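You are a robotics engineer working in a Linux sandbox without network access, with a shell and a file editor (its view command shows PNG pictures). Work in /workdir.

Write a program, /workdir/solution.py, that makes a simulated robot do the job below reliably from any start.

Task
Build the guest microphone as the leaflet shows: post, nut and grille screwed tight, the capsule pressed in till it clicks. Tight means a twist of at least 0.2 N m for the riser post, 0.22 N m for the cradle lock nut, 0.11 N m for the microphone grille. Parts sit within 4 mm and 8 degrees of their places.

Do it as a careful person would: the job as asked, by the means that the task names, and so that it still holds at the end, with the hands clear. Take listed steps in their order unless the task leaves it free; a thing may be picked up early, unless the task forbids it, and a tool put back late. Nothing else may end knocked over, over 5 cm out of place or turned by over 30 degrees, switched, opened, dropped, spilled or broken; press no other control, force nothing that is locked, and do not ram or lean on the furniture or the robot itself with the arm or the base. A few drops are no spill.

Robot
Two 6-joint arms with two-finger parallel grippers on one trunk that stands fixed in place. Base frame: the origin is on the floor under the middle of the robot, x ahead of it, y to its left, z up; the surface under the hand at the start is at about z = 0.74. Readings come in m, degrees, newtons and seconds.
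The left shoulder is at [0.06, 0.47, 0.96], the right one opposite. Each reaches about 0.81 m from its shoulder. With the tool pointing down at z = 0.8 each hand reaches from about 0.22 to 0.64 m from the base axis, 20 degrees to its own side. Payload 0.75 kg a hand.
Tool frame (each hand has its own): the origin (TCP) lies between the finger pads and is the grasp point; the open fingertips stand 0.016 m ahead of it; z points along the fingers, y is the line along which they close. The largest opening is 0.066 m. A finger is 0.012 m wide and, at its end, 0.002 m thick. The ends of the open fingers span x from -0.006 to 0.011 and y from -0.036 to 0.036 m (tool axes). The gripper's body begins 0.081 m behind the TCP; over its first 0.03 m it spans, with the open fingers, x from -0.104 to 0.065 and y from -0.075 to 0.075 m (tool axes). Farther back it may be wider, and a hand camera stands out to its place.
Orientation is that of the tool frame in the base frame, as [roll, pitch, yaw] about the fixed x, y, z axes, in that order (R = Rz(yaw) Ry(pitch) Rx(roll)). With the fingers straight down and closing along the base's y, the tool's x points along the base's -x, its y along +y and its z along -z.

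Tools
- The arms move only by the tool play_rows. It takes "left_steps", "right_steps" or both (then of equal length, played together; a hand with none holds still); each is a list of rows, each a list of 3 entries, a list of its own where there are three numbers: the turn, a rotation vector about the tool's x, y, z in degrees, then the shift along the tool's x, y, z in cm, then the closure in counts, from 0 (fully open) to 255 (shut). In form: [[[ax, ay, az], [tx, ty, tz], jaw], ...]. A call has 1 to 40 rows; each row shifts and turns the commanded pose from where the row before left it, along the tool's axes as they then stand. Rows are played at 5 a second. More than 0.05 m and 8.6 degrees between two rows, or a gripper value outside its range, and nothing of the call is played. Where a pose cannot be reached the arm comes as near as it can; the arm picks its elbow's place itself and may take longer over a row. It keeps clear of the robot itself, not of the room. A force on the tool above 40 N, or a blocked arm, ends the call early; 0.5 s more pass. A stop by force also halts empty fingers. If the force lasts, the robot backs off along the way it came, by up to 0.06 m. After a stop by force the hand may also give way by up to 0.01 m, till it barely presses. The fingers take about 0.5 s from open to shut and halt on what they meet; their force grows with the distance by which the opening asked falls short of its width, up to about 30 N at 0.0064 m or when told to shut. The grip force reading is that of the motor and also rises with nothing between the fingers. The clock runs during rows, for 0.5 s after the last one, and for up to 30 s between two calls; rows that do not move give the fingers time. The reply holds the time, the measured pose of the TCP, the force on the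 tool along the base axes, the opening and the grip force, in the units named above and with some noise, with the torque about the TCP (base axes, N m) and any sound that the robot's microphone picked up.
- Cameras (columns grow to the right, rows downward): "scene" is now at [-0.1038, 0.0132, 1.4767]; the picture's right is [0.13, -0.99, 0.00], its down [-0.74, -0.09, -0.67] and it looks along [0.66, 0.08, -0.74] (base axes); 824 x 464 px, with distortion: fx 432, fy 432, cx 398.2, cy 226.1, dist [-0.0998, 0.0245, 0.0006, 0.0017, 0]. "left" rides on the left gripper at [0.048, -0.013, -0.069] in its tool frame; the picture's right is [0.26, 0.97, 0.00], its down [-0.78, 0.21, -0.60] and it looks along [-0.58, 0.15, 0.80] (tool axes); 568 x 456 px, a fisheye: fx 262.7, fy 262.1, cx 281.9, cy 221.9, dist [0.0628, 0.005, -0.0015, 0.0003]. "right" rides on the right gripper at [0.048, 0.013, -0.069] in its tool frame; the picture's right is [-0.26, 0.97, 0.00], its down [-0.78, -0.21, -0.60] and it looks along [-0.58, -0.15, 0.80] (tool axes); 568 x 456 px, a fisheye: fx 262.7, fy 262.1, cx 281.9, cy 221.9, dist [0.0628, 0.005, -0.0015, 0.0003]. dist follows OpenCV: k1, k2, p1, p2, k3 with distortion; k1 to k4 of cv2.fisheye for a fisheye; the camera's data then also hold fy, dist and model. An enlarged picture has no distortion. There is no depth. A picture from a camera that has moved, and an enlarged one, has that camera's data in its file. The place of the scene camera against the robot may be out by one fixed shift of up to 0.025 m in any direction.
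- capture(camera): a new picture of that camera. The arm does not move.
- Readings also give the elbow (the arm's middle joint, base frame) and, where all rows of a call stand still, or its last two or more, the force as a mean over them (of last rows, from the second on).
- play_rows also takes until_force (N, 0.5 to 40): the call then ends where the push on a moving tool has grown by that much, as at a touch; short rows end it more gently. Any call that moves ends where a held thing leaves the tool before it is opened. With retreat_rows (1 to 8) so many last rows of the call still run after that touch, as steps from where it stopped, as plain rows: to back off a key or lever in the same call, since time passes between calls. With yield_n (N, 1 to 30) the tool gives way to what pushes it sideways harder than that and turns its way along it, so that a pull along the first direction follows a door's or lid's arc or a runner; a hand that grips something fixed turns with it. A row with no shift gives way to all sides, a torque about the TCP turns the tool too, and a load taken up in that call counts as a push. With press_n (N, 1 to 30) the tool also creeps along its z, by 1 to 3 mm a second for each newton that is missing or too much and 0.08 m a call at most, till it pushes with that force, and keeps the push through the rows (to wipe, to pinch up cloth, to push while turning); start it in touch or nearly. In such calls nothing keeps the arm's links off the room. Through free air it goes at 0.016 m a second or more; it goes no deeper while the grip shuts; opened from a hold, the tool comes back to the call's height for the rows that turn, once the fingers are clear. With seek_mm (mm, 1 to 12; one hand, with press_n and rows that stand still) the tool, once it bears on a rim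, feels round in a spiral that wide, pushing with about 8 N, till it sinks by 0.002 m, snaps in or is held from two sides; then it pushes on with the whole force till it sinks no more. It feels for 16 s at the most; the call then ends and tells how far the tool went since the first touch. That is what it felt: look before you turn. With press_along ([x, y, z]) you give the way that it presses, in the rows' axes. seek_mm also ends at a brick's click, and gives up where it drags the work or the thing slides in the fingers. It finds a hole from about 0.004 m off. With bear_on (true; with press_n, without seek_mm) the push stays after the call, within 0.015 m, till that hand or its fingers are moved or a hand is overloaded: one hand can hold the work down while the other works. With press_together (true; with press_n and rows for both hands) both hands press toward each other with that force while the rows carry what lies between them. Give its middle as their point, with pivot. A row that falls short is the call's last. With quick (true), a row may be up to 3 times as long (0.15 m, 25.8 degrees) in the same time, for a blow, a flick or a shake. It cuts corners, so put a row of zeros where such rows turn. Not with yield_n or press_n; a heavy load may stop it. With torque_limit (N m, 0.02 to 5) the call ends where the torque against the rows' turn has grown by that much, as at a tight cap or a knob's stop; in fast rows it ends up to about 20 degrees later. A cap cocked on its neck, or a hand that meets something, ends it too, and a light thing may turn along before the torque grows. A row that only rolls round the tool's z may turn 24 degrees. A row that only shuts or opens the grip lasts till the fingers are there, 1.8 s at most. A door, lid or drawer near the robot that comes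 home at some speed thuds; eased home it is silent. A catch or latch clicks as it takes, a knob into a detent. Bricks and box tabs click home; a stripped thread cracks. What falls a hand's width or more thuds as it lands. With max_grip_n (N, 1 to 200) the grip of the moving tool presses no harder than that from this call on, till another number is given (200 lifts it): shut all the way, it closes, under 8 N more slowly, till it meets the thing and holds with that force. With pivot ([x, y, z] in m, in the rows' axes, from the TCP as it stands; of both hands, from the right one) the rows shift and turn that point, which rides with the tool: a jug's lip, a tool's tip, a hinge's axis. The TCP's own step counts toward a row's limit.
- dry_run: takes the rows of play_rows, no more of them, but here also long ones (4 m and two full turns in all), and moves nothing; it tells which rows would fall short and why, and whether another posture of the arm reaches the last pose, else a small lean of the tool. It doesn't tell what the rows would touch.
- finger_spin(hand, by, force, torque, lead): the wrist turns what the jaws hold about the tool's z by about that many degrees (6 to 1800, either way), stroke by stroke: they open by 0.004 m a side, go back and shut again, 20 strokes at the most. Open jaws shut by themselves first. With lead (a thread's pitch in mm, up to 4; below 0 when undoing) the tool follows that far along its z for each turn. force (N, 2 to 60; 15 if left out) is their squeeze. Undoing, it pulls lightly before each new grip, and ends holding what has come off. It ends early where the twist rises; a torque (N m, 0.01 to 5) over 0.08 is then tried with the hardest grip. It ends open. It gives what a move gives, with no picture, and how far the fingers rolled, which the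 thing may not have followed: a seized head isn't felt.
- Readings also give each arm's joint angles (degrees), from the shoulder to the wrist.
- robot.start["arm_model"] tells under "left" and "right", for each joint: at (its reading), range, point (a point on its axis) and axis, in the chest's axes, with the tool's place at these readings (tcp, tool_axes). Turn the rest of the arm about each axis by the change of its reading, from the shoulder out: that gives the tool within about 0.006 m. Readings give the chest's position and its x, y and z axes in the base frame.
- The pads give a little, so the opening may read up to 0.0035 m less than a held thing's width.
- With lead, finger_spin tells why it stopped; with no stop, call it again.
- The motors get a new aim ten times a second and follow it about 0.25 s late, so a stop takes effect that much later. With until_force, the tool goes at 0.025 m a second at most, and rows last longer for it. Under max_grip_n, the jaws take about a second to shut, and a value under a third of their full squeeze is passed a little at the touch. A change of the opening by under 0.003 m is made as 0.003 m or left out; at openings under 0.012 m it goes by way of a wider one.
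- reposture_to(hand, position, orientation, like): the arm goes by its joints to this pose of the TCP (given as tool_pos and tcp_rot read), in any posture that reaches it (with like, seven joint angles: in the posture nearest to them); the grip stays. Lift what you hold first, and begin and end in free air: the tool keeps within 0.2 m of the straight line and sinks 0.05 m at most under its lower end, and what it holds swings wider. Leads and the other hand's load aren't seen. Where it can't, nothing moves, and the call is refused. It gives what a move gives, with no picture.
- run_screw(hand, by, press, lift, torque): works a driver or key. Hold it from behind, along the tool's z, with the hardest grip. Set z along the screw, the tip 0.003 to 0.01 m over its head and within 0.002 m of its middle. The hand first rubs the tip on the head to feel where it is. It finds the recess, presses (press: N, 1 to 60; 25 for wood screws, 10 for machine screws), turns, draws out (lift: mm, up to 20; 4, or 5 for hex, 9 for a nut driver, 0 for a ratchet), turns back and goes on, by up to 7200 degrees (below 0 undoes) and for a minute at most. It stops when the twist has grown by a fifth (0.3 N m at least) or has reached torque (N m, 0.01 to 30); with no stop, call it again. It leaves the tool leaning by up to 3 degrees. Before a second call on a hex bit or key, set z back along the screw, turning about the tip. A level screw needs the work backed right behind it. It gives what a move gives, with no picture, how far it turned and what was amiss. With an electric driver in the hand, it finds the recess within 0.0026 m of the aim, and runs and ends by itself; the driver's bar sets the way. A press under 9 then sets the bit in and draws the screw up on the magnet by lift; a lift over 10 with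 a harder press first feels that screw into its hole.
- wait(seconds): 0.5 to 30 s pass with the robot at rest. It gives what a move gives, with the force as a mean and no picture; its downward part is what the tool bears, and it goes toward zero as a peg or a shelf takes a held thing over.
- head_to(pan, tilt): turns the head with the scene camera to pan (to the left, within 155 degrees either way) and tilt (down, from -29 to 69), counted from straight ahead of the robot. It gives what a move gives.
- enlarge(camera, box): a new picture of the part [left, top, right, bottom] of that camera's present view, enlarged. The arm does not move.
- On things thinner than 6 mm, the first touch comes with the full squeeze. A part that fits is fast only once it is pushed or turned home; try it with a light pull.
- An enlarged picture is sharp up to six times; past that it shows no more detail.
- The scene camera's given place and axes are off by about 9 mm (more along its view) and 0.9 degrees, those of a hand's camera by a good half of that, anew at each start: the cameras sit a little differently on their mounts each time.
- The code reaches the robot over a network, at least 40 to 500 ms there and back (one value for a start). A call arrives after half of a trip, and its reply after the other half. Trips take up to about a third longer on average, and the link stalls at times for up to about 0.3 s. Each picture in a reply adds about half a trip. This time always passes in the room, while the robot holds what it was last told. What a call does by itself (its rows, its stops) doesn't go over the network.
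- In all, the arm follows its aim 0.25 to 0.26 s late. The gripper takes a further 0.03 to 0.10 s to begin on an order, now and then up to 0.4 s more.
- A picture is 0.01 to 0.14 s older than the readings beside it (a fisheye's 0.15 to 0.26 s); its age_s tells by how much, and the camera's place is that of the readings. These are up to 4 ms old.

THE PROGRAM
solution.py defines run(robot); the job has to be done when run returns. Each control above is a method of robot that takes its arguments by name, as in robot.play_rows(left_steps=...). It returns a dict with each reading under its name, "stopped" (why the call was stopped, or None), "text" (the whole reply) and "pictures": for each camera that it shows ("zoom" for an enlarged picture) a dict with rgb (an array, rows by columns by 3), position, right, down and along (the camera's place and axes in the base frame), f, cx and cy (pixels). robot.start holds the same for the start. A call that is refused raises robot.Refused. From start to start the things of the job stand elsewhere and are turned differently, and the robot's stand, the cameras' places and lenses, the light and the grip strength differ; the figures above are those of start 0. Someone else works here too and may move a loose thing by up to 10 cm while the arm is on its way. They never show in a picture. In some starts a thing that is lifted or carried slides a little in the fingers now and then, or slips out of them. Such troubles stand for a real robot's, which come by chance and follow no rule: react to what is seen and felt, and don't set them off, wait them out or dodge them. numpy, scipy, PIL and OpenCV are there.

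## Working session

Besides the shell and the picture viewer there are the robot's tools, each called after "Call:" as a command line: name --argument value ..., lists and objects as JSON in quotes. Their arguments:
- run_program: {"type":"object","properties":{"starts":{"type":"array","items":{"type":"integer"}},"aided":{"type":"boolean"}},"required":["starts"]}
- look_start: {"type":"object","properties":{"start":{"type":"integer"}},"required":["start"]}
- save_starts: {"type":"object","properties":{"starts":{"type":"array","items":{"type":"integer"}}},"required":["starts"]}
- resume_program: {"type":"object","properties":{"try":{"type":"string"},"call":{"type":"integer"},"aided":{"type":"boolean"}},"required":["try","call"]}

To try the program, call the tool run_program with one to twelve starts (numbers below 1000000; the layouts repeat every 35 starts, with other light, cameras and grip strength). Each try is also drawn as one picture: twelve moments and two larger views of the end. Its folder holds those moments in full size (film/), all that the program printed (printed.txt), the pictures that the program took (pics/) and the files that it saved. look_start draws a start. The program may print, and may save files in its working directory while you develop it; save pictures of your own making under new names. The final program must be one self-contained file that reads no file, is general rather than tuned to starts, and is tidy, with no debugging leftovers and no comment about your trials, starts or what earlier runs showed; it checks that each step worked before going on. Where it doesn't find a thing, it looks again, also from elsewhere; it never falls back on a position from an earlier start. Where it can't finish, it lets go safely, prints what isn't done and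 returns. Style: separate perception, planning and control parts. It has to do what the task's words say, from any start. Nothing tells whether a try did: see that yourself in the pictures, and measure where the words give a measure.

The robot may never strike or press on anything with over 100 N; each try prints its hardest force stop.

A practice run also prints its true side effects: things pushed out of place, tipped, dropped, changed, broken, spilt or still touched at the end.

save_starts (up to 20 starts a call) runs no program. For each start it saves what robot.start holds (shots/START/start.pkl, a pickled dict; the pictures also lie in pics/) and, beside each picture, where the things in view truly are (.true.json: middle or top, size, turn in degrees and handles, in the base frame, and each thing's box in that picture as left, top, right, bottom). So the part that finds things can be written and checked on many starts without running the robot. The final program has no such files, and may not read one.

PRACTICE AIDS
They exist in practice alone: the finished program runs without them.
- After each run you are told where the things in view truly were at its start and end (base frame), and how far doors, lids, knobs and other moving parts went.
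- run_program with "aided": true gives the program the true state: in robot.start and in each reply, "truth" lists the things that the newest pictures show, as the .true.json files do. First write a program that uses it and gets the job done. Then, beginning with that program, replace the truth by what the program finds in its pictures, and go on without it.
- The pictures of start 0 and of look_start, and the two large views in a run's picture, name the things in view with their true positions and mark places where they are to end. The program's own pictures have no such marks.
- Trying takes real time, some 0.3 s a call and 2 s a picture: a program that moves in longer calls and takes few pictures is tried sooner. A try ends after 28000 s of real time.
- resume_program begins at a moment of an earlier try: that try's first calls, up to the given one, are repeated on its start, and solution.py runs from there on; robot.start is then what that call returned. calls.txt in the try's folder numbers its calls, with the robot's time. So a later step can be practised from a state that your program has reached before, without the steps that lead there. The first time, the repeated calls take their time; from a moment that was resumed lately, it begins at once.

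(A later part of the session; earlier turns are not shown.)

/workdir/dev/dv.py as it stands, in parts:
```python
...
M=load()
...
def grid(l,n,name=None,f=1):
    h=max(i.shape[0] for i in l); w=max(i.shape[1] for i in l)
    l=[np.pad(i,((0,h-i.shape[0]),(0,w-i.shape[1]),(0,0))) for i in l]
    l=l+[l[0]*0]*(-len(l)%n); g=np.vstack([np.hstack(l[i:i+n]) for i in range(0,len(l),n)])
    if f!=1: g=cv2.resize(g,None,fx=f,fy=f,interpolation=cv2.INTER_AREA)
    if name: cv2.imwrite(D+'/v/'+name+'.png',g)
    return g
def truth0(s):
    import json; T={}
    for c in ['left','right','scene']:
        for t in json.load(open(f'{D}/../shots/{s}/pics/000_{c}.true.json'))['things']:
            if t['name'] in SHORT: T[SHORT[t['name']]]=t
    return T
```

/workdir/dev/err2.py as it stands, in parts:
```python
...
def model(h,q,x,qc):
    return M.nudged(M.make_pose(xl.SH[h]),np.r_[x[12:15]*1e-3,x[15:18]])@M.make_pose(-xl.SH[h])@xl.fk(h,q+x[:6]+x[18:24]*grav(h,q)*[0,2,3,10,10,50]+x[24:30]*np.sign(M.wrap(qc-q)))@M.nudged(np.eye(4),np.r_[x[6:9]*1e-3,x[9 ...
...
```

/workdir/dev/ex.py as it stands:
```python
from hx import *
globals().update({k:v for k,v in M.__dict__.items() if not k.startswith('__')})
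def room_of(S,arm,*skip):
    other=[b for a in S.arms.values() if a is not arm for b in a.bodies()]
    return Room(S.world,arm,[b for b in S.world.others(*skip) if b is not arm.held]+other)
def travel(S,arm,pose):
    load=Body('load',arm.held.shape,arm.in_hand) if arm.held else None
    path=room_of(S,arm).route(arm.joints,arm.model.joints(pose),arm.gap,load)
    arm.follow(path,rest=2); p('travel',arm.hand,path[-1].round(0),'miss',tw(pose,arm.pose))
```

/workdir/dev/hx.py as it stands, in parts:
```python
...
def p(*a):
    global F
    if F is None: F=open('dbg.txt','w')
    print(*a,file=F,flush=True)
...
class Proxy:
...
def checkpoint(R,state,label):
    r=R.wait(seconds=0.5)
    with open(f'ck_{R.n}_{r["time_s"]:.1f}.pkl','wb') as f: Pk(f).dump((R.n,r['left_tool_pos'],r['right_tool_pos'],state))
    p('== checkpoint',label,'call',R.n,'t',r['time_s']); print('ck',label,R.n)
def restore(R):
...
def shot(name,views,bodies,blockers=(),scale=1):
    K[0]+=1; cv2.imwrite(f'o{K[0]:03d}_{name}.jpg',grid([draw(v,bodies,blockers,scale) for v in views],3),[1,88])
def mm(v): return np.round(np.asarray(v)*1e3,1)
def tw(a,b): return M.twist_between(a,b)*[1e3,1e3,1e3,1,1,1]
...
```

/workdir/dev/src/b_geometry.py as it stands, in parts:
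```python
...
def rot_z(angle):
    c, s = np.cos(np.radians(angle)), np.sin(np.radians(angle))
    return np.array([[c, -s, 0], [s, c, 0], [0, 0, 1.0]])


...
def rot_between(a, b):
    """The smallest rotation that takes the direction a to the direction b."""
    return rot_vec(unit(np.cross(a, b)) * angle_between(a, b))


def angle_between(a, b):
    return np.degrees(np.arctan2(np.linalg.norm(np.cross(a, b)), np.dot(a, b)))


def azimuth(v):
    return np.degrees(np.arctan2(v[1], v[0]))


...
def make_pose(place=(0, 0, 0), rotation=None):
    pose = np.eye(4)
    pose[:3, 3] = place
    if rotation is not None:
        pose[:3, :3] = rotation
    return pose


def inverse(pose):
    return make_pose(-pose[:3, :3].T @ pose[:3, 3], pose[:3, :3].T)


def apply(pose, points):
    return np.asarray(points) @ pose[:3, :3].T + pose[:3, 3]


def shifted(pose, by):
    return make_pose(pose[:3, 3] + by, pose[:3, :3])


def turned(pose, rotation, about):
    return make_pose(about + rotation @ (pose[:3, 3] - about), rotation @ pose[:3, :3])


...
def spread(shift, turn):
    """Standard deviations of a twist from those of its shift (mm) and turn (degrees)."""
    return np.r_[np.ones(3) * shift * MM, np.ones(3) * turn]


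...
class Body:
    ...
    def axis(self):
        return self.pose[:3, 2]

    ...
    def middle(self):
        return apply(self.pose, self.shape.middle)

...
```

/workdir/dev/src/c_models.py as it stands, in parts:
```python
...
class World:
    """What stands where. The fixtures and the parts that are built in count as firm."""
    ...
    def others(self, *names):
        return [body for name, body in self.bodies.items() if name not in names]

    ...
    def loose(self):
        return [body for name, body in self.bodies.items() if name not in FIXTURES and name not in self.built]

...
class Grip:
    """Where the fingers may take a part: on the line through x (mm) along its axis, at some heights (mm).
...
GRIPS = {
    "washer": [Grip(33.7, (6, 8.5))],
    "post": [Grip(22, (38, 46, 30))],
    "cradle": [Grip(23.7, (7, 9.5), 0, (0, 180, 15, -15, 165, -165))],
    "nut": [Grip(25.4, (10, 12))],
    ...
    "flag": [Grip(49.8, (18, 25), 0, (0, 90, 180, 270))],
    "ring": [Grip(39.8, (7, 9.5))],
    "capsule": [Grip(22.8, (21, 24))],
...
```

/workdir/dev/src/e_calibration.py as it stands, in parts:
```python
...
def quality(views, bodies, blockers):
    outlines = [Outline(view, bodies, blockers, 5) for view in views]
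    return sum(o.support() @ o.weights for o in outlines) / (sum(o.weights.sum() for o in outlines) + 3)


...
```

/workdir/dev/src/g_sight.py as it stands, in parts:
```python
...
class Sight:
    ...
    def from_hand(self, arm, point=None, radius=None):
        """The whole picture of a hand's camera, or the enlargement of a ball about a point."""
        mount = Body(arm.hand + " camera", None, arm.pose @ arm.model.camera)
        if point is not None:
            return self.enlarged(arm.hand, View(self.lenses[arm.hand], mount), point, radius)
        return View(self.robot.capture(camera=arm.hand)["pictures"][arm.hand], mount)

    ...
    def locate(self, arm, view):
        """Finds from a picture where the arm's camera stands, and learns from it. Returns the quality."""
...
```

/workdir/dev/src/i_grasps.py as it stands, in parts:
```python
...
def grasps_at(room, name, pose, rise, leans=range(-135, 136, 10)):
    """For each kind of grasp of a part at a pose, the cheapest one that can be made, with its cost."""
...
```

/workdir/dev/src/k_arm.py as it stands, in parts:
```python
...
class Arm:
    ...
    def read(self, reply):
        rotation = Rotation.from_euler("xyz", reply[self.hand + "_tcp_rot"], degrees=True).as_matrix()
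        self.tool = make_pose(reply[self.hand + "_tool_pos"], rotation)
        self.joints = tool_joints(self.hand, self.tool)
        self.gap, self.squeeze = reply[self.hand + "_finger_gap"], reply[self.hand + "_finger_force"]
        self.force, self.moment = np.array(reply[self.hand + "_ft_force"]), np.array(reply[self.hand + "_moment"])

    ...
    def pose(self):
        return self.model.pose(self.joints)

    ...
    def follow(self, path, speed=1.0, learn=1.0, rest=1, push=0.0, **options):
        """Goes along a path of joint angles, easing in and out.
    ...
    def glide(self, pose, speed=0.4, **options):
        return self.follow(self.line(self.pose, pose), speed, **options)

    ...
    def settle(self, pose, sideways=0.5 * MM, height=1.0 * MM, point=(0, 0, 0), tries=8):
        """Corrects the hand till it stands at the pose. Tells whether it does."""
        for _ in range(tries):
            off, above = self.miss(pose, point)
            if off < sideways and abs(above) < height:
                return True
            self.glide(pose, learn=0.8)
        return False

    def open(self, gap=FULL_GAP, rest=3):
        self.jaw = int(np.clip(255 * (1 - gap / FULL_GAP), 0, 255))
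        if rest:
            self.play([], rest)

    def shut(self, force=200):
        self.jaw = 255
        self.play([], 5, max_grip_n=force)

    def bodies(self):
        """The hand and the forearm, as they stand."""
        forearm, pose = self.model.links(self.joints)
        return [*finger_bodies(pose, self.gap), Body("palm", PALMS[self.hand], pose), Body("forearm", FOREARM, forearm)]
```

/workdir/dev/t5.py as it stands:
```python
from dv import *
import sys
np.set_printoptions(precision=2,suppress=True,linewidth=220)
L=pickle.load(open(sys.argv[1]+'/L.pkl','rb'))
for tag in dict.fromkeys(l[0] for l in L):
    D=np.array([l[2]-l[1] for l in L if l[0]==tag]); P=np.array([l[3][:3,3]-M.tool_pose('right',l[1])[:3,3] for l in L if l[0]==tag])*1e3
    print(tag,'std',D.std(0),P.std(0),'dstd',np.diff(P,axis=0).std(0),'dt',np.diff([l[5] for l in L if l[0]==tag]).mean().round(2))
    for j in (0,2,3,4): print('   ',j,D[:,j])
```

```bash
cd /workdir/dev; export OPENBLAS_NUM_THREADS=1; python t5.py ../runs/011_start1
```

```text
plain std [0.1  0.11 0.14 0.19 0.23 0.18] [1.2  0.63 1.54] dstd [0.67 0.26 0.77] dt 1.01
    0 [ 0.1   0.05  0.05 -0.02 -0.04  0.02  0.02  0.01  0.07  0.1   0.15  0.22  0.26  0.27]
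    2 [ 0.36  0.34  0.22  0.15  0.04  0.03 -0.05 -0.12 -0.01 -0.08 -0.05  0.01  0.09  0.1 ]
    3 [-0.6  -0.51 -0.9  -0.53 -0.52 -1.08 -0.48 -0.5  -0.39 -0.82 -0.7  -0.69 -0.82 -0.82]
    4 [ 0.59  0.21  0.19  0.07 -0.01  0.02  0.12 -0.    0.07  0.32  0.44  0.56  0.56  0.58]
spin3 std [0.09 0.05 0.15 0.31 0.08 0.4 ] [1.18 0.32 1.44] dstd [0.87 0.5  0.72] dt 1.22
    0 [ 0.17  0.11  0.07  0.03 -0.02 -0.04 -0.05 -0.04  0.04  0.11  0.17  0.19  0.21  0.2 ]
    2 [ 0.13  0.02 -0.06 -0.13 -0.27 -0.31 -0.25 -0.24 -0.04 -0.03 -0.01  0.06  0.07  0.14]
    3 [ 0.04 -0.72 -0.38 -0.96  0.19 -0.32  0.14 -0.17 -0.08 -0.18 -0.45 -0.52 -0.46 -0.34]
    4 [0.3  0.17 0.09 0.14 0.18 0.12 0.2  0.07 0.28 0.24 0.07 0.25 0.3  0.24]
spin8 std [0.07 0.03 0.16 0.3  0.14 0.31] [0.97 0.45 1.26] dstd [0.65 0.47 0.71] dt 1.19
    0 [ 0.15  0.09  0.04  0.01 -0.06 -0.06  0.    0.1   0.13  0.1   0.11  0.14  0.13  0.15]
    2 [ 0.04 -0.06 -0.09 -0.18 -0.2  -0.29 -0.35 -0.45 -0.38 -0.19 -0.18 -0.12  0.04  0.14]
    3 [-0.16 -0.08 -0.31 -0.43 -0.17 -0.17 -0.18 -1.11 -0.62 -0.34  0.16 -0.35 -0.6  -0.54]
    4 [ 0.3   0.02  0.05 -0.06  0.28  0.19  0.38  0.36  0.23  0.16  0.3   0.42  0.28  0.26]
sh.5 std [0.06 0.02 0.15 0.33 0.17 0.38] [0.65 0.52 1.05] dstd [0.58 0.61 0.54] dt 1.2
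    0 [ 0.2   0.11  0.06  0.01  0.08  0.06 -0.01 -0.05  0.    0.05 -0.01  0.05  0.12  0.05]
    2 [ 0.12  0.08 -0.04 -0.   -0.19  0.03  0.17  0.18  0.24  0.23  0.33  0.36  0.36  0.23]
    3 [-0.41 -0.28 -0.41 -0.31 -0.89  0.08  0.09  0.17  0.21  0.43 -0.02 -0.29 -0.35  0.06]
    4 [ 0.16  0.02  0.16  0.27  0.33 -0.04 -0.27 -0.15  0.06 -0.08  0.04 -0.03  0.04  0.29]
sh1 std [0.11 0.03 0.15 0.42 0.11 0.52] [1.31 0.45 1.13] dstd [0.65 0.38 0.66] dt 1.18
    0 [ 0.09  0.   -0.11 -0.14 -0.12 -0.2  -0.11 -0.13 -0.07 -0.    0.01  0.09  0.13  0.2 ]
    2 [ 0.22  0.07  0.07 -0.03 -0.03 -0.11 -0.09 -0.02  0.07  0.17  0.25  0.18  0.35  0.4 ]
    3 [ 0.06  0.17  0.86  0.46 -0.03  0.27 -0.48 -0.43 -0.5  -0.79 -0.2  -0.37 -0.31 -0.28]
    4 [ 0.14  0.31  0.05  0.06 -0.    0.3   0.01 -0.08  0.02  0.19  0.13  0.14  0.09  0.06]
quick std [0.12 0.03 0.16 0.36 0.16 0.41] [1.2  0.42 0.97] dstd [0.98 0.54 0.87] dt 1.19
    0 [ 0.18  0.08 -0.01 -0.01 -0.05 -0.08 -0.01  0.08  0.16  0.21  0.24  0.24  0.31  0.08]
    2 [0.59 0.29 0.2  0.11 0.05 0.01 0.36 0.26 0.3  0.37 0.46 0.41 0.47 0.2 ]
    3 [-0.01  0.13  0.67  0.23  0.24 -0.02 -0.32 -0.66 -0.26 -0.7  -0.4  -0.28 -0.33 -0.34]
    4 [-0.1  -0.07  0.33  0.25  0.    0.03 -0.26 -0.18  0.04  0.1   0.03  0.05 -0.08  0.24]
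same std [0.04 0.01 0.14 0.46 0.14 0.47] [0.74 0.3  0.93] dstd [0.76 0.46 0.95] dt 1.19
    0 [0.13 0.11 0.13 0.05 0.14 0.14 0.12 0.06 0.09 0.05]
    2 [0.36 0.29 0.25 0.15 0.14 0.16 0.13 0.44 0.51 0.47]
    3 [-0.18  0.4  -0.64 -0.41 -0.88 -0.63 -0.25  0.44  0.14  0.35]
    4 [-0.    0.26  0.28 -0.21  0.1   0.09  0.11  0.01 -0.03 -0.01]
```

```bash
cd /workdir
sed -i 's/self.glide(pose, learn=0.8)/self.glide(pose, learn=0.6)/' dev/src/k_arm.py
cat >> dev/ex.py <<'E'
SEAT=dict(washer=(0,21.1,44),post=(0,30.1,44),cradle=(0,86.1,111.1),nut=(0,97.1,111.1),bush=(-56,88.1,104.1),barrel=(-56,59.1,113.1),flag=(-56,121,177.1),ring=(-56,153,177.1),capsule=(-56,168.3,177.1),grille=(-56,167.4,197.3),windscreen=(-56,172,214.7))
def seat(S,n): return make_pose(S.world['foot'].place+np.array([0,SEAT[n][0],SEAT[n][1]])*MM,rot_z(-90))
def rise(n): return (SEAT[n][2]-SEAT[n][1])*MM+.012
def sync(a):
    if a.held: a.held.pose=a.pose@a.in_hand
def look(S,a,body=None,dev=None,tag='look',reach=.003):
    sync(a); v=S.from_hand(a); e=v.mount.pose; q=S.locate(a,v); p('locate',round(q,2),tw(e,v.mount.pose))
    if body is not None:
        if body is a.held: v.mount.pose=a.pose@a.model.camera; sync(a)
        b0=body.pose; blk=a.bodies()[:2]+S.world.others('board',body.name)
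        fit([v],[body],blk,{body:dev if dev is not None else spread(2,3)},reach); q=quality([v],[body],blk)
        p('  ',body.name,round(q,2),mm(body.place-b0[:3,3]),'tilt',round(angle_between(body.axis,b0[:3,2]),1))
        if body is a.held: a.in_hand=inverse(a.pose)@body.pose
    shot(tag,[v],list(S.world.bodies.values())+a.bodies()[:2],[],1.5); return v
def plan(S,a,n,leans=range(-135,136,10),goal=None):
    t=time.time(); b=S.world[n]; A=grasps_at(room_of(S,a),n,b.pose,HOVER,leans); B=grasps_at(room_of(S,a,n),n,seat(S,n) if goal is None else goal,rise(n) if goal is None else HOVER,leans)
    O=sorted([(A[k][0]+B[k][0],A[k][1],B[k][1]) for k in A if k in B],key=lambda o:o[0])
    p('plan',n,a.hand,round(time.time()-t,1),'pick',sorted({k[2] for k in A}),'goal',sorted({k[2] for k in B}),[(round(c,1),g.lean,g.height*1e3,g.heading,h.heading) for c,g,h in O[:4]])
    return O[0][1:]
def pick(S,a,n,g,force=200):
    b=S.world[n]; a.open(g.grip.opening,0); a.gap=g.grip.opening
    travel(S,a,shifted(b.pose@g.pose,HOVER*UP)); look(S,a,b,spread([2,2,.2],[.1,.1,3] if b.axis[2]>.99 else 2),'pre'+n)
    T=b.pose@g.pose; a.glide(shifted(T,.012*UP),learn=.8); a.glide(shifted(T,.004*UP),learn=.6); ok=a.settle(shifted(T,.0003*UP),1*MM,1*MM,GRIP_POINT); p('at',ok,tw(T,a.pose))
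    a.shut(force); p('gap',a.gap,a.squeeze,tw(T,a.pose)); a.held=b; a.in_hand=inverse(a.pose)@b.pose
    a.glide(shifted(T,HOVER*UP),rest=2); look(S,a,b,None,'held'+n); p('gap',a.gap,'in hand',tw(inverse(g.pose),a.in_hand))
def hand_for(a,goal,g):
    """hand pose that puts the held part's axis on the goal's, near the planned hand pose"""
    T=goal@g.pose; P=T@a.in_hand
    if a.held.name in('cradle','flag'): return goal@g.pose@(inverse(g.pose)@make_pose((0,0,0),rot_z(np.round(azimuth((g.pose@a.in_hand)[:3,0])/90)*90)))@inverse(a.in_hand)
    T=turned(T,rot_between(P[:3,2],goal[:3,2]),P[:3,3]); return shifted(T,goal[:3,3]-P[:3,3])
def state(a,goal,tag=''):
    sync(a); P=a.pose@a.in_hand
    p(tag,'part',mm(P[:3,3]-goal[:3,3]),'tilt',round(angle_between(P[:3,2],goal[:3,2]),1),'lag',a.aim-a.joints,'F',a.force,'M',a.moment,a.gap)
def hover(S,a,n,g,goal=None):
    top=rise(n)-.012 if goal is None else 0; goal=seat(S,n) if goal is None else goal
    travel(S,a,shifted(hand_for(a,goal,g),(top+.02)*UP)); a.glide(shifted(hand_for(a,goal,g),(top+.009)*UP),learn=.7,rest=2)
    look(S,a,a.held,spread(1.5,2),'hover'+n); T=hand_for(a,goal,g)
    ok=a.settle(shifted(T,(top+.004)*UP),.6*MM,1.5*MM,a.in_hand[:3,3]); state(a,goal,f'hover {ok}'); return T,top
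def descend(a,T,goal,z0,z1,step=.0025,limit=.012):
    z=z0; wind=0
    while wind<limit:
        z=max(z-step,z1); sync(a); a.glide(shifted(T,z*UP),learn=.5); state(a,goal,f'to {z*1e3:.1f}')
        d=(a.pose@a.in_hand)[2,3]-goal[2,3]-z; wind=max(0,wind+.5*d)
        if z<=z1 and d<.0005: break
def release(S,a,g,back=.05):
    sync(a); a.open(g.grip.opening); a.held=None; a.bias=a.bias0.copy() if hasattr(a,'bias0') else a.bias
    T=a.pose; a.glide(shifted(T,.01*UP-T[:3,2]*back),rest=2)
def tru(R,S,n): p('truth',n,mm(np.array(R.truth[n]['centre'])-np.array(R.truth['foot']['centre'])*[1,1,0]-[0,0,.75]),'mid',mm(SHAPES[n].middle),R.truth[n]['yaw'],R.truth[n]['tilt'])
E
cat > solution.py <<'E'
import sys; sys.path.insert(0,'/workdir/dev')
from ex import *
def run(robot):
    R=Proxy(robot); S=restore(R); a=S.arms['left']; W=S.world
    R.truth['foot']=dict(centre=[.505,-.015,0])
    for n in ('cradle','nut','bush','post'):
        try: plan(S,a,n)
        except IndexError: pass
    n='washer'; g,h=plan(S,a,n); pick(S,a,n,g); T,top=hover(S,a,n,h); a.bias0=a.bias.copy()
    goal=seat(S,n); descend(a,T,goal,top+.004,-.002); look(S,a,a.held,tag='seated')
    for k in range(1,7): a.follow([a.joints],learn=0,push=np.array([0,k*.7,0,0,0,0]),rest=2); state(a,goal,f'push {k*.7}')
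    a.bias=a.bias0.copy(); a.follow([a.joints],learn=0); state(a,goal,'relax')
    release(S,a,g); look(S,a,W[n],tag='after'); tru(R,S,n); p(mm(W[n].place-goal[:3,3]))
    W.built.append(n); checkpoint(R,S,n)
E
```

```text
(no output)
```

Call:
resume_program --try "009_start1" --call 129 --aided true

```text
start 1: the program crashed; ended at 165 s after 0 calls; force stops 0; side effects: none; picture: runs/012_start1/film.png
truly, at the start (base frame, m): red damping washer middle [0.437, 0.155, 0.754], turned -72.0 degrees; grey shock cradle middle [0.385, 0.301, 0.759], turned -90.0 degrees; red cradle bush middle [0.575, 0.292, 0.762], turned -12.0 degrees; microphone barrel middle [0.505, -0.136, 0.809], turned -90.0 degrees; teal station flag middle [0.351, -0.199, 0.766], turned 57.0 degrees; yellow marker ring middle [0.358, -0.409, 0.755], turned -116.0 degrees; foam windscreen middle [0.644, 0.12, 0.772], turned -108.0 degrees; riser post middle [0.573, 0.202, 0.761], turned -12.0 degrees; cradle lock nut middle [0.453, 0.212, 0.756], turned -151.0 degrees; microphone capsule middle [0.396, -0.055, 0.762], turned -3.0 degrees; microphone grille middle [0.481, -0.363, 0.774], turned -2.0 degrees; beige parts board middle [0.465, -0.015, 0.76], turned -90.0 degrees; cast microphone foot middle [0.505, -0.015, 0.772], turned -90.0 degrees
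truly, at the end (base frame, m): red damping washer middle [0.437, 0.155, 0.754], turned -72.0 degrees; grey shock cradle middle [0.385, 0.301, 0.759], turned -90.0 degrees; red cradle bush middle [0.575, 0.292, 0.762], turned -12.0 degrees; microphone barrel middle [0.505, -0.136, 0.809], turned -90.0 degrees; teal station flag middle [0.351, -0.199, 0.766], turned 57.0 degrees; yellow marker ring middle [0.358, -0.409, 0.755], turned -116.0 degrees; foam windscreen middle [0.644, 0.12, 0.772], turned -108.0 degrees; riser post middle [0.573, 0.202, 0.761], turned -12.0 degrees; cradle lock nut middle [0.453, 0.212, 0.756], turned -151.0 degrees; microphone capsule middle [0.396, -0.055, 0.762], turned -3.0 degrees; microphone grille middle [0.481, -0.363, 0.774], turned -2.0 degrees
Traceback (most recent call last):
  File "solution.py", line 9, in run
    n='washer'; g,h=plan(S,a,n); pick(S,a,n,g); T,top=hover(S,a,n,h); a.bias0=a.bias.copy()
                    ~~~~^^^^^^^
  File "/workdir/dev/ex.py", line 28, in plan
    return O[0][1:]
           ~^^^
IndexError: list index out of range
```

```bash
cd /workdir; sed 's/  */ /g' runs/012_start1/dbg.txt | cut -c1-260; ls runs/012_start1
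```

```text
restored /workdir/runs/009_start1/ck_129_165.2.pkl 0.36055512754637464
plan cradle left 0.4 pick [-45, -35, -25, -15, -5, 5, 15, 25, 35, 45, 55] goal [-75, -65, -55, -45, -35, -25, 25, 35, 45, 55, 65, 75] [(np.float64(1.9), -45, np.float64(9.5), 180, -165), (np.float64(1.9), -35, np.float64(9.5), 165, -165), (np.float64(2.0), -25
plan nut left 1.3 pick [-45, -35, -25, -15, -5, 5, 15, 25, 35, 45, 55] goal [-75, -65, -55, -45, -35, -25, 25, 35, 45, 55, 65, 75] [(np.float64(1.6), 35, np.float64(12.0), 180, 48), (np.float64(1.6), 55, np.float64(12.0), 60, 12), (np.float64(1.6), -45, np.flo
plan bush left 0.5 pick [-55, -45, -35, -25, -15, -5, 5, 15, 25, 35, 45, 55] goal [-75, -65, -55, -45, -35, 35, 45, 55, 65, 75] [(np.float64(1.6), 45, np.float64(21.5), 36, 24), (np.float64(1.6), -45, np.float64(21.5), 132, 204), (np.float64(1.6), 55, np.float
plan post left 0.9 pick [] goal [-65, -55, -45, -35, -25, 25, 35, 45, 55, 65, 75] []
plan washer left 0.7 pick [-35, -25, -15, -5, 5, 15] goal [] []
calls.txt
dbg.txt
film
film.png
printed.txt
solution.py
```

```bash
cd /workdir/dev; export OPENBLAS_NUM_THREADS=1; ls ../runs/009_start1/pics | grep -v json | head -30 | tr '\n' ' '; cat > t4.py <<'E'
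from dv import *
import json
# closest gaps between parts in all shown layouts (footprints)
fs=sorted(glob.glob('../runs/009_start1/pics/*zoom*.png'))
grid([cv2.imread(fs[i]) for i in (1,9)],2,'a')
for s in range(20):
    T=truth0(s); W=M.World(np.r_[T['board']['centre'][:2],.75]); out=[]
    for n,t in T.items():
        if n in M.FIXTURES: continue
        R=M.rot_z(t['yaw']); W.put(n,M.make_pose(np.array(t['centre'])-R@M.SHAPES[n].middle,R))
    rad=lambda b:{'post':.011,'capsule':.011}.get(b.name)
    for b in W.loose():
        for o in W.others('board',b.name):
            if o.name in('post','capsule') or (o.name<b.name and o.name not in M.FIXTURES and not rad(b)): continue
            C=M.apply(o.pose,o.shape.cloud)[:,:2]
            d=np.linalg.norm(C-b.middle[:2],axis=1).min()-.011 if rad(b) else np.linalg.norm(C[::3,None]-M.apply(b.pose,b.shape.cloud)[::3,:2],axis=2).min()
            if d<.016: out.append(f'{b.name}-{o.name} {d*1e3:.0f}')
    print(s,out,[(n,t['tilt']) for n,t in T.items() if t['tilt']>1 and n not in('post','capsule')],'missing',[n for n in M.GRIPS if n not in T])
E
python t4.py
```

```text
000_left.png 000_right.png 000_scene.png 006_scene.png 007_zoom.png 008_zoom.png 009_zoom.png 010_zoom.png 011_zoom.png 012_zoom.png 013_zoom.png 014_zoom.png 015_zoom.png 016_zoom.png 017_zoom.png 018_zoom.png 019_zoom.png 022_left.png 023_zoom.png 024_left.png 026_left.png 029_left.png 031_left.png 034_left.png 036_left.png 089_right.png 090_zoom.png 091_right.png 093_right.png 096_right.png 0 [] [] missing []
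1 ['post-post socket 6'] [('windscreen', 14)] missing []
2 [] [] missing []
3 ['windscreen-post socket 1'] [('flag', 16), ('ring', 21)] missing []
4 ['washer-post socket 16', 'barrel-barrel socket 3'] [('ring', 22), ('grille', 91)] missing []
5 [] [('ring', 27)] missing []
6 [] [('flag', 19)] missing []
7 ['windscreen-post socket 2', 'capsule-capsule socket 14'] [('nut', 20)] missing []
8 [] [] missing []
9 ['washer-post socket 12'] [] missing []
10 ['ring-capsule socket 8'] [] missing []
11 ['bush-post socket 15', 'windscreen-post socket 15'] [] missing []
12 ['grille-capsule socket 14'] [] missing []
13 ['post-post socket 16'] [('ring', 31)] missing []
14 ['barrel-barrel socket 9', 'windscreen-post socket 10', 'post-post socket 10'] [('ring', 22)] missing []
15 ['washer-post socket 13'] [] missing []
16 ['barrel-barrel socket 6'] [('bush', 71)] missing []
17 [] [] missing []
18 ['nut-post socket 9'] [] missing []
19 ['washer-post socket 16'] [('grille', 91)] missing []
```

View /workdir/dev/v/a.png

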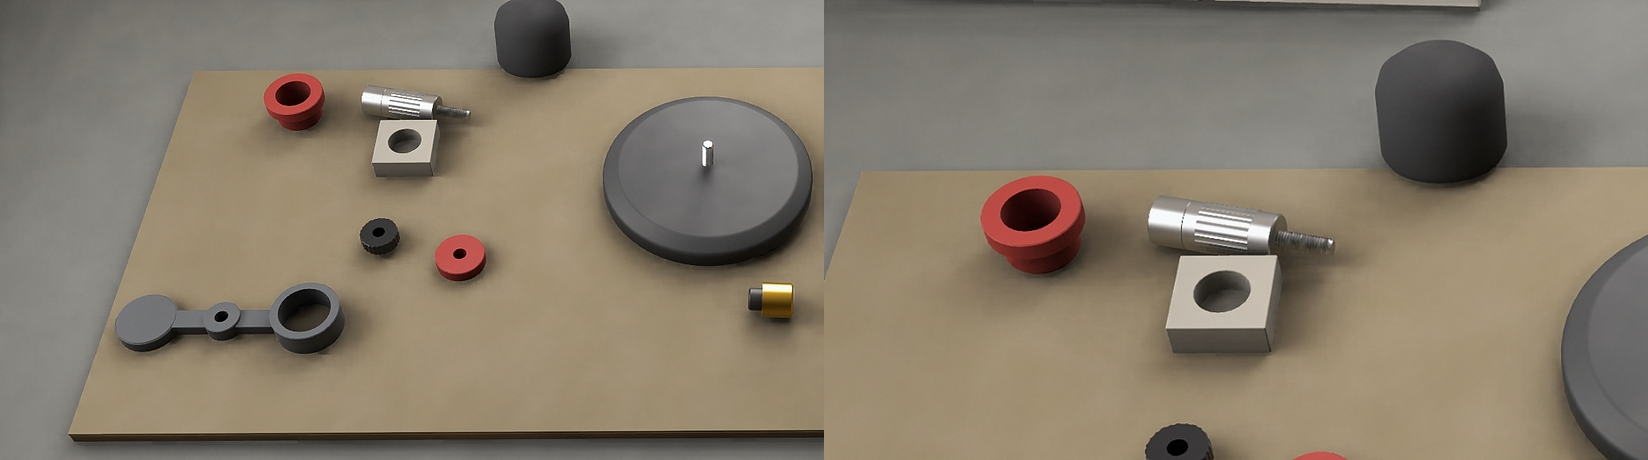

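```bash
cd /workdir; python - <<'E'
s=open('dev/src/c_models.py').read()
s=s.replace('Grip(33.7, (6, 8.5))','Grip(33.7, (7, 9, 11))').replace('Grip(22, (38, 46, 30))','Grip(22, (38, 46, 30, 20, 9))').replace('Grip(39.8, (7, 9.5))','Grip(39.8, (8, 10.5))').replace('(7, 9.5), 0,','(8, 10.5), 0,')
open('dev/src/c_models.py','w').write(s)
s=open('dev/ex.py').read()
s=s.replace("[(round(c,1),g.lean,g.height*1e3,g.heading,h.heading)","[(round(float(c),1),g.lean,float(g.height*1e3),g.heading,h.heading)")
s=s.replace("sorted({k[2] for k in A})","np.array(sorted({k[2] for k in A}))").replace("sorted({k[2] for k in B})","np.array(sorted({k[2] for k in B}))")
open('dev/ex.py','w').write(s)
s=open('solution.py').read()
s=s.replace("for n in ('cradle','nut','bush','post')","for n in ('post',)").replace("n='washer'; g,h=plan(S,a,n)","n='washer'; g,h=plan(S,a,n,[25,35,45])")
open('solution.py','w').write(s)
E
```

```text
(no output)
```

Call:
resume_program --try "009_start1" --call 129 --aided true

```text
start 1: the program crashed; ended at 211 s after 34 calls; force stops 1, the hardest at 41 N; side effects: gm damper is still touched; picture: runs/013_start1/film.png
truly, at the start (base frame, m): red damping washer middle [0.437, 0.155, 0.754], turned -72.0 degrees; grey shock cradle middle [0.385, 0.301, 0.759], turned -90.0 degrees; red cradle bush middle [0.575, 0.292, 0.762], turned -12.0 degrees; microphone barrel middle [0.505, -0.136, 0.809], turned -90.0 degrees; teal station flag middle [0.351, -0.199, 0.766], turned 57.0 degrees; yellow marker ring middle [0.358, -0.409, 0.755], turned -116.0 degrees; foam windscreen middle [0.644, 0.12, 0.772], turned -108.0 degrees; riser post middle [0.573, 0.202, 0.761], turned -12.0 degrees; cradle lock nut middle [0.453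, 0.212, 0.756], turned -151.0 degrees; microphone capsule middle [0.396, -0.055, 0.762], turned -3.0 degrees; microphone grille middle [0.481, -0.363, 0.774], turned -2.0 degrees; beige parts board middle [0.465, -0.015, 0.76], turned -90.0 degrees; cast microphone foot middle [0.505, -0.015, 0.772], turned -90.0 degrees
truly, at the end (base frame, m): red damping washer middle [0.506, -0.016, 0.778], turned -7.0 degrees; grey shock cradle middle [0.385, 0.301, 0.759], turned -90.0 degrees; microphone barrel middle [0.505, -0.136, 0.809], turned -90.0 degrees; teal station flag middle [0.351, -0.199, 0.766], turned 57.0 degrees; yellow marker ring middle [0.358, -0.409, 0.755], turned -116.0 degrees; foam windscreen middle [0.644, 0.12, 0.772], turned -108.0 degrees; riser post middle [0.574, 0.201, 0.761], turned -12.0 degrees; cradle lock nut middle [0.453, 0.212, 0.756], turned -151.0 degrees; microphone capsule middle [0.396, -0.055, 0.762], turned -3.0 degrees; microphone grille middle [0.481, -0.363, 0.774], turned -2.0 degrees; cast microphone foot middle [0.505, -0.015, 0.772], turned -90.0 degrees; beige parts board middle [0.465, -0.015, 0.76], turned -90.0 degrees
Traceback (most recent call last):
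  File "solution.py", line 11, in run
    for k in range(1,7): a.follow([a.joints],learn=0,push=np.array([0,k*.7,0,0,0,0]),rest=2); state(a,goal,f'push {k*.7}')
                         ~~~~~~~~^^^^^^^^^^^^^^^^^^^^^^^^^^^^^^^^^^^^^^^^^^^^^^^^^^^^^^^^^^^
  File "/workdir/dev/src/k_arm.py", line 82, in follow
    reply = self.play(aims, rest, **options)
  File "/workdir/dev/src/k_arm.py", line 56, in play
    raise Trouble(f"the {self.hand} arm was stopped: {reply['stopped'] or 'out of reach'}")
M.Trouble: the left arm was stopped: stopped in row 3 (left hand): the force on the tool passed its limit at 41 N (the readings are from after the stop); the commanded pose is now the measured one
```

```bash
cd /workdir; sed 's/  */ /g' runs/013_start1/dbg.txt | cut -c1-260; ls runs/013_start1
```

```text
restored /workdir/runs/009_start1/ck_129_165.2.pkl 0.36055512754637464
plan post left 1.4 pick [-125 -115 -105 -95 -85 95 105 115 125 135] goal [-65 -55 -45 -35 -25 25 35 45 55 65 75] []
plan washer left 0.3 pick [25 35 45] goal [25 35 45] [(2.9, 35, 11.0, 336, 60), (3.0, 45, 11.0, 84, 0), (3.1, 25, 11.0, 336, 48), (4.0, 45, 9.000000000000002, 84, 0)]
travel left [-26. 34. 99. -52. 46. 103.] miss [-1.22 8.93 -6.34 1.03 0.66 0.64]
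locate 0.65 [ 0.55 -0.21 -1.51 -0.25 -0.24 -0.11]
 washer 0.9 [-0. -0.2 0. ] tilt 0.0
at True [ 0.27 -0.28 0.57 -0.12 -0.05 -0.12]
gap 0.0274 33.1 [ 1.57 -0.61 0.7 -0.13 -0.3 0.16]
locate 0.68 [-0.05 -0.11 0.56 0.05 0.13 0.05]
 washer 0.66 [ 1.7 -1.8 -0.1] tilt 0.6
gap 0.0274 in hand [-0.47 0.12 1.29 0.01 -0.32 0.18]
travel left [-50. 49. 62. 17. 38. -35.] miss [-4.81 0.53 -3.77 0.92 0.53 -0.05]
locate 0.71 [ 0.29 -0.19 -0.27 0.07 0.04 0.07]
 washer 0.64 [ 0.5 -0.1 -0.3] tilt 0.2
hover True part [-0.2 -0.2 26. ] tilt 0.2 lag [-0.37 -1.21 -0.38 -0.62 -0.33 -0.1 ] F [-0.3 0.1 0.1] M [-0.02 -0.01 0.01] 0.0274
to 24.4 part [ 1.2 -1. 25.9] tilt 0.4 lag [-0.42 -0.58 -0.14 -0.65 -0.02 0.06] F [ 0. -0.7 1.8] M [0.1 0.06 0.03] 0.0274
to 21.9 part [-0.1 0.5 22.3] tilt 0.1 lag [-0.37 -0.47 -0.34 -0.88 -0.17 0.17] F [-1. 1.9 0.6] M [-0.09 -0.01 -0.01] 0.0274
to 19.4 part [-0. 0.4 22. ] tilt 0.1 lag [-0.31 -0.24 -0.54 -0.96 -0.52 0.24] F [-0.4 1.1 2.2] M [0.09 0.01 0.01] 0.0274
to 16.9 part [ 0.4 0.3 17.3] tilt 0.0 lag [-0.31 -0.37 -0.45 -0.91 -0.42 0.18] F [-1.6 2.2 2. ] M [0.01 0.02 0.01] 0.0288
to 14.4 part [ 0.5 0.1 13.7] tilt 0.2 lag [-0.39 -0.49 -0.25 -0.89 -0.3 0.44] F [0. 0.9 1.6] M [0.08 0.09 0.05] 0.03
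to 11.9 part [ 0.4 -0.1 13. ] tilt 0.0 lag [-0.43 -0.38 -0.1 -0.74 -0.48 0.12] F [0.1 0.6 1.1] M [0.06 0.01 0.06] 0.03
to 9.4 part [-0. -0.1 10.4] tilt 0.1 lag [-0.45 -0.28 -0.22 -0.56 -0.39 -0.12] F [ 0.9 -0.2 1.4] M [0.05 0.03 0.07] 0.03
to 6.9 part [ 0.3 -0.4 8.1] tilt 0.0 lag [-0.48 -0.29 -0.15 -0.33 -0.48 -0.56] F [0.6 0.6 1.9] M [0.06 0.01 0.04] 0.03
to 4.4 part [ 0.1 -0.1 4.5] tilt 0.0 lag [-0.51 -0.3 -0.13 -0.21 -0.35 -0.8 ] F [ 1. -0.2 2.2] M [0.06 0.03 0.01] 0.03
to 1.9 part [ 0.2 -0.4 2.4] tilt 0.3 lag [-0.44 -0.26 -0.22 -0.69 -0.2 0.12] F [-2.8 4.3 5. ] M [-0.13 0.07 -0.04] 0.03
to -0.6 part [ 0.5 -0.9 2.4] tilt 0.3 lag [-0.37 -0.02 -0.43 -0.7 -0.21 0.17] F [-1.4 1.8 4.7] M [ 0.04 0.09 -0.01] 0.03
to -2.0 part [ 0.8 -1.3 2.4] tilt 0.4 lag [-0.31 0.19 -0.46 -0.75 -0.26 0.07] F [-4.4 5.4 9.3] M [ 0.07 0.19 -0.05] 0.03
to -2.0 part [ 1. -1.5 2.4] tilt 0.5 lag [-0.27 0.37 -0.35 -0.81 -0.07 0.03] F [-5.4 5.6 9.2] M [-0.05 0.1 -0.03] 0.03
to -2.0 part [ 1.1 -1.6 2.4] tilt 0.6 lag [-0.22 0.54 -0.36 -1.21 0.22 0.49] F [-4.5 4.4 10.5] M [-0.08 0.21 -0.02] 0.03
locate 0.69 [ 0.21 0.17 -0.1 -0.04 0.07 0. ]
 washer 0.87 [-1.4 0.5 0.6] tilt 0.3
push 0.7 part [ 0. -1.1 2.8] tilt 0.5 lag [-0.25 1. -0.26 -1.02 0.09 0.44] F [-6.8 7.7 16.5] M [0.14 0.19 0.09] 0.03
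push 1.4 part [ 0.2 -1.3 2.7] tilt 0.6 lag [-0.23 1.73 -0.34 -1.14 0.21 0.39] F [-10.5 11.4 20.9] M [0.07 0.06 0.02] 0.03
push 2.0999999999999996 part [ 0.5 -1.4 2.6] tilt 0.6 lag [-0.24 2.4 -0.23 -1.04 0.03 0.21] F [-13.4 14.5 26.3] M [0.19 0.08 0.1 ] 0.03
push 2.8 part [ 1.2 -1.8 1.8] tilt 0.7 lag [-0.16 2.77 0.35 -1.29 -0.49 0.43] F [-15.7 16.3 29.9] M [0.15 0.08 0.09] 0.03
 # 163 play_rows ['stops so far: 1, the hardest at 41 N', 'stopped in row 3 (left hand): the force on the tool passed its limit at 41 N (the readings are from after the stop); the commanded pose is now the measured one']
calls.txt
dbg.txt
film
film.png
o001_prewasher.jpg
o002_heldwasher.jpg
o003_hoverwasher.jpg
o004_seated.jpg
pics
printed.txt
solution.py
```

```bash
cd /workdir/runs/013_start1; ls pics | grep png; python - <<'E'
import cv2,glob,numpy as np
fs=sorted(f for f in glob.glob('pics/*left.png'))[-4:]
ims=[cv2.resize(cv2.imread(f)[60:330,120:440],None,fx=2.4,fy=2.4,interpolation=cv2.INTER_CUBIC) for f in fs]
cv2.imwrite('/workdir/dev/v/a.png',np.vstack([np.hstack(ims[:2]),np.hstack(ims[2:])]))
E
```

```text
157_left.png
164_left.png
168_left.png
188_left.png
```

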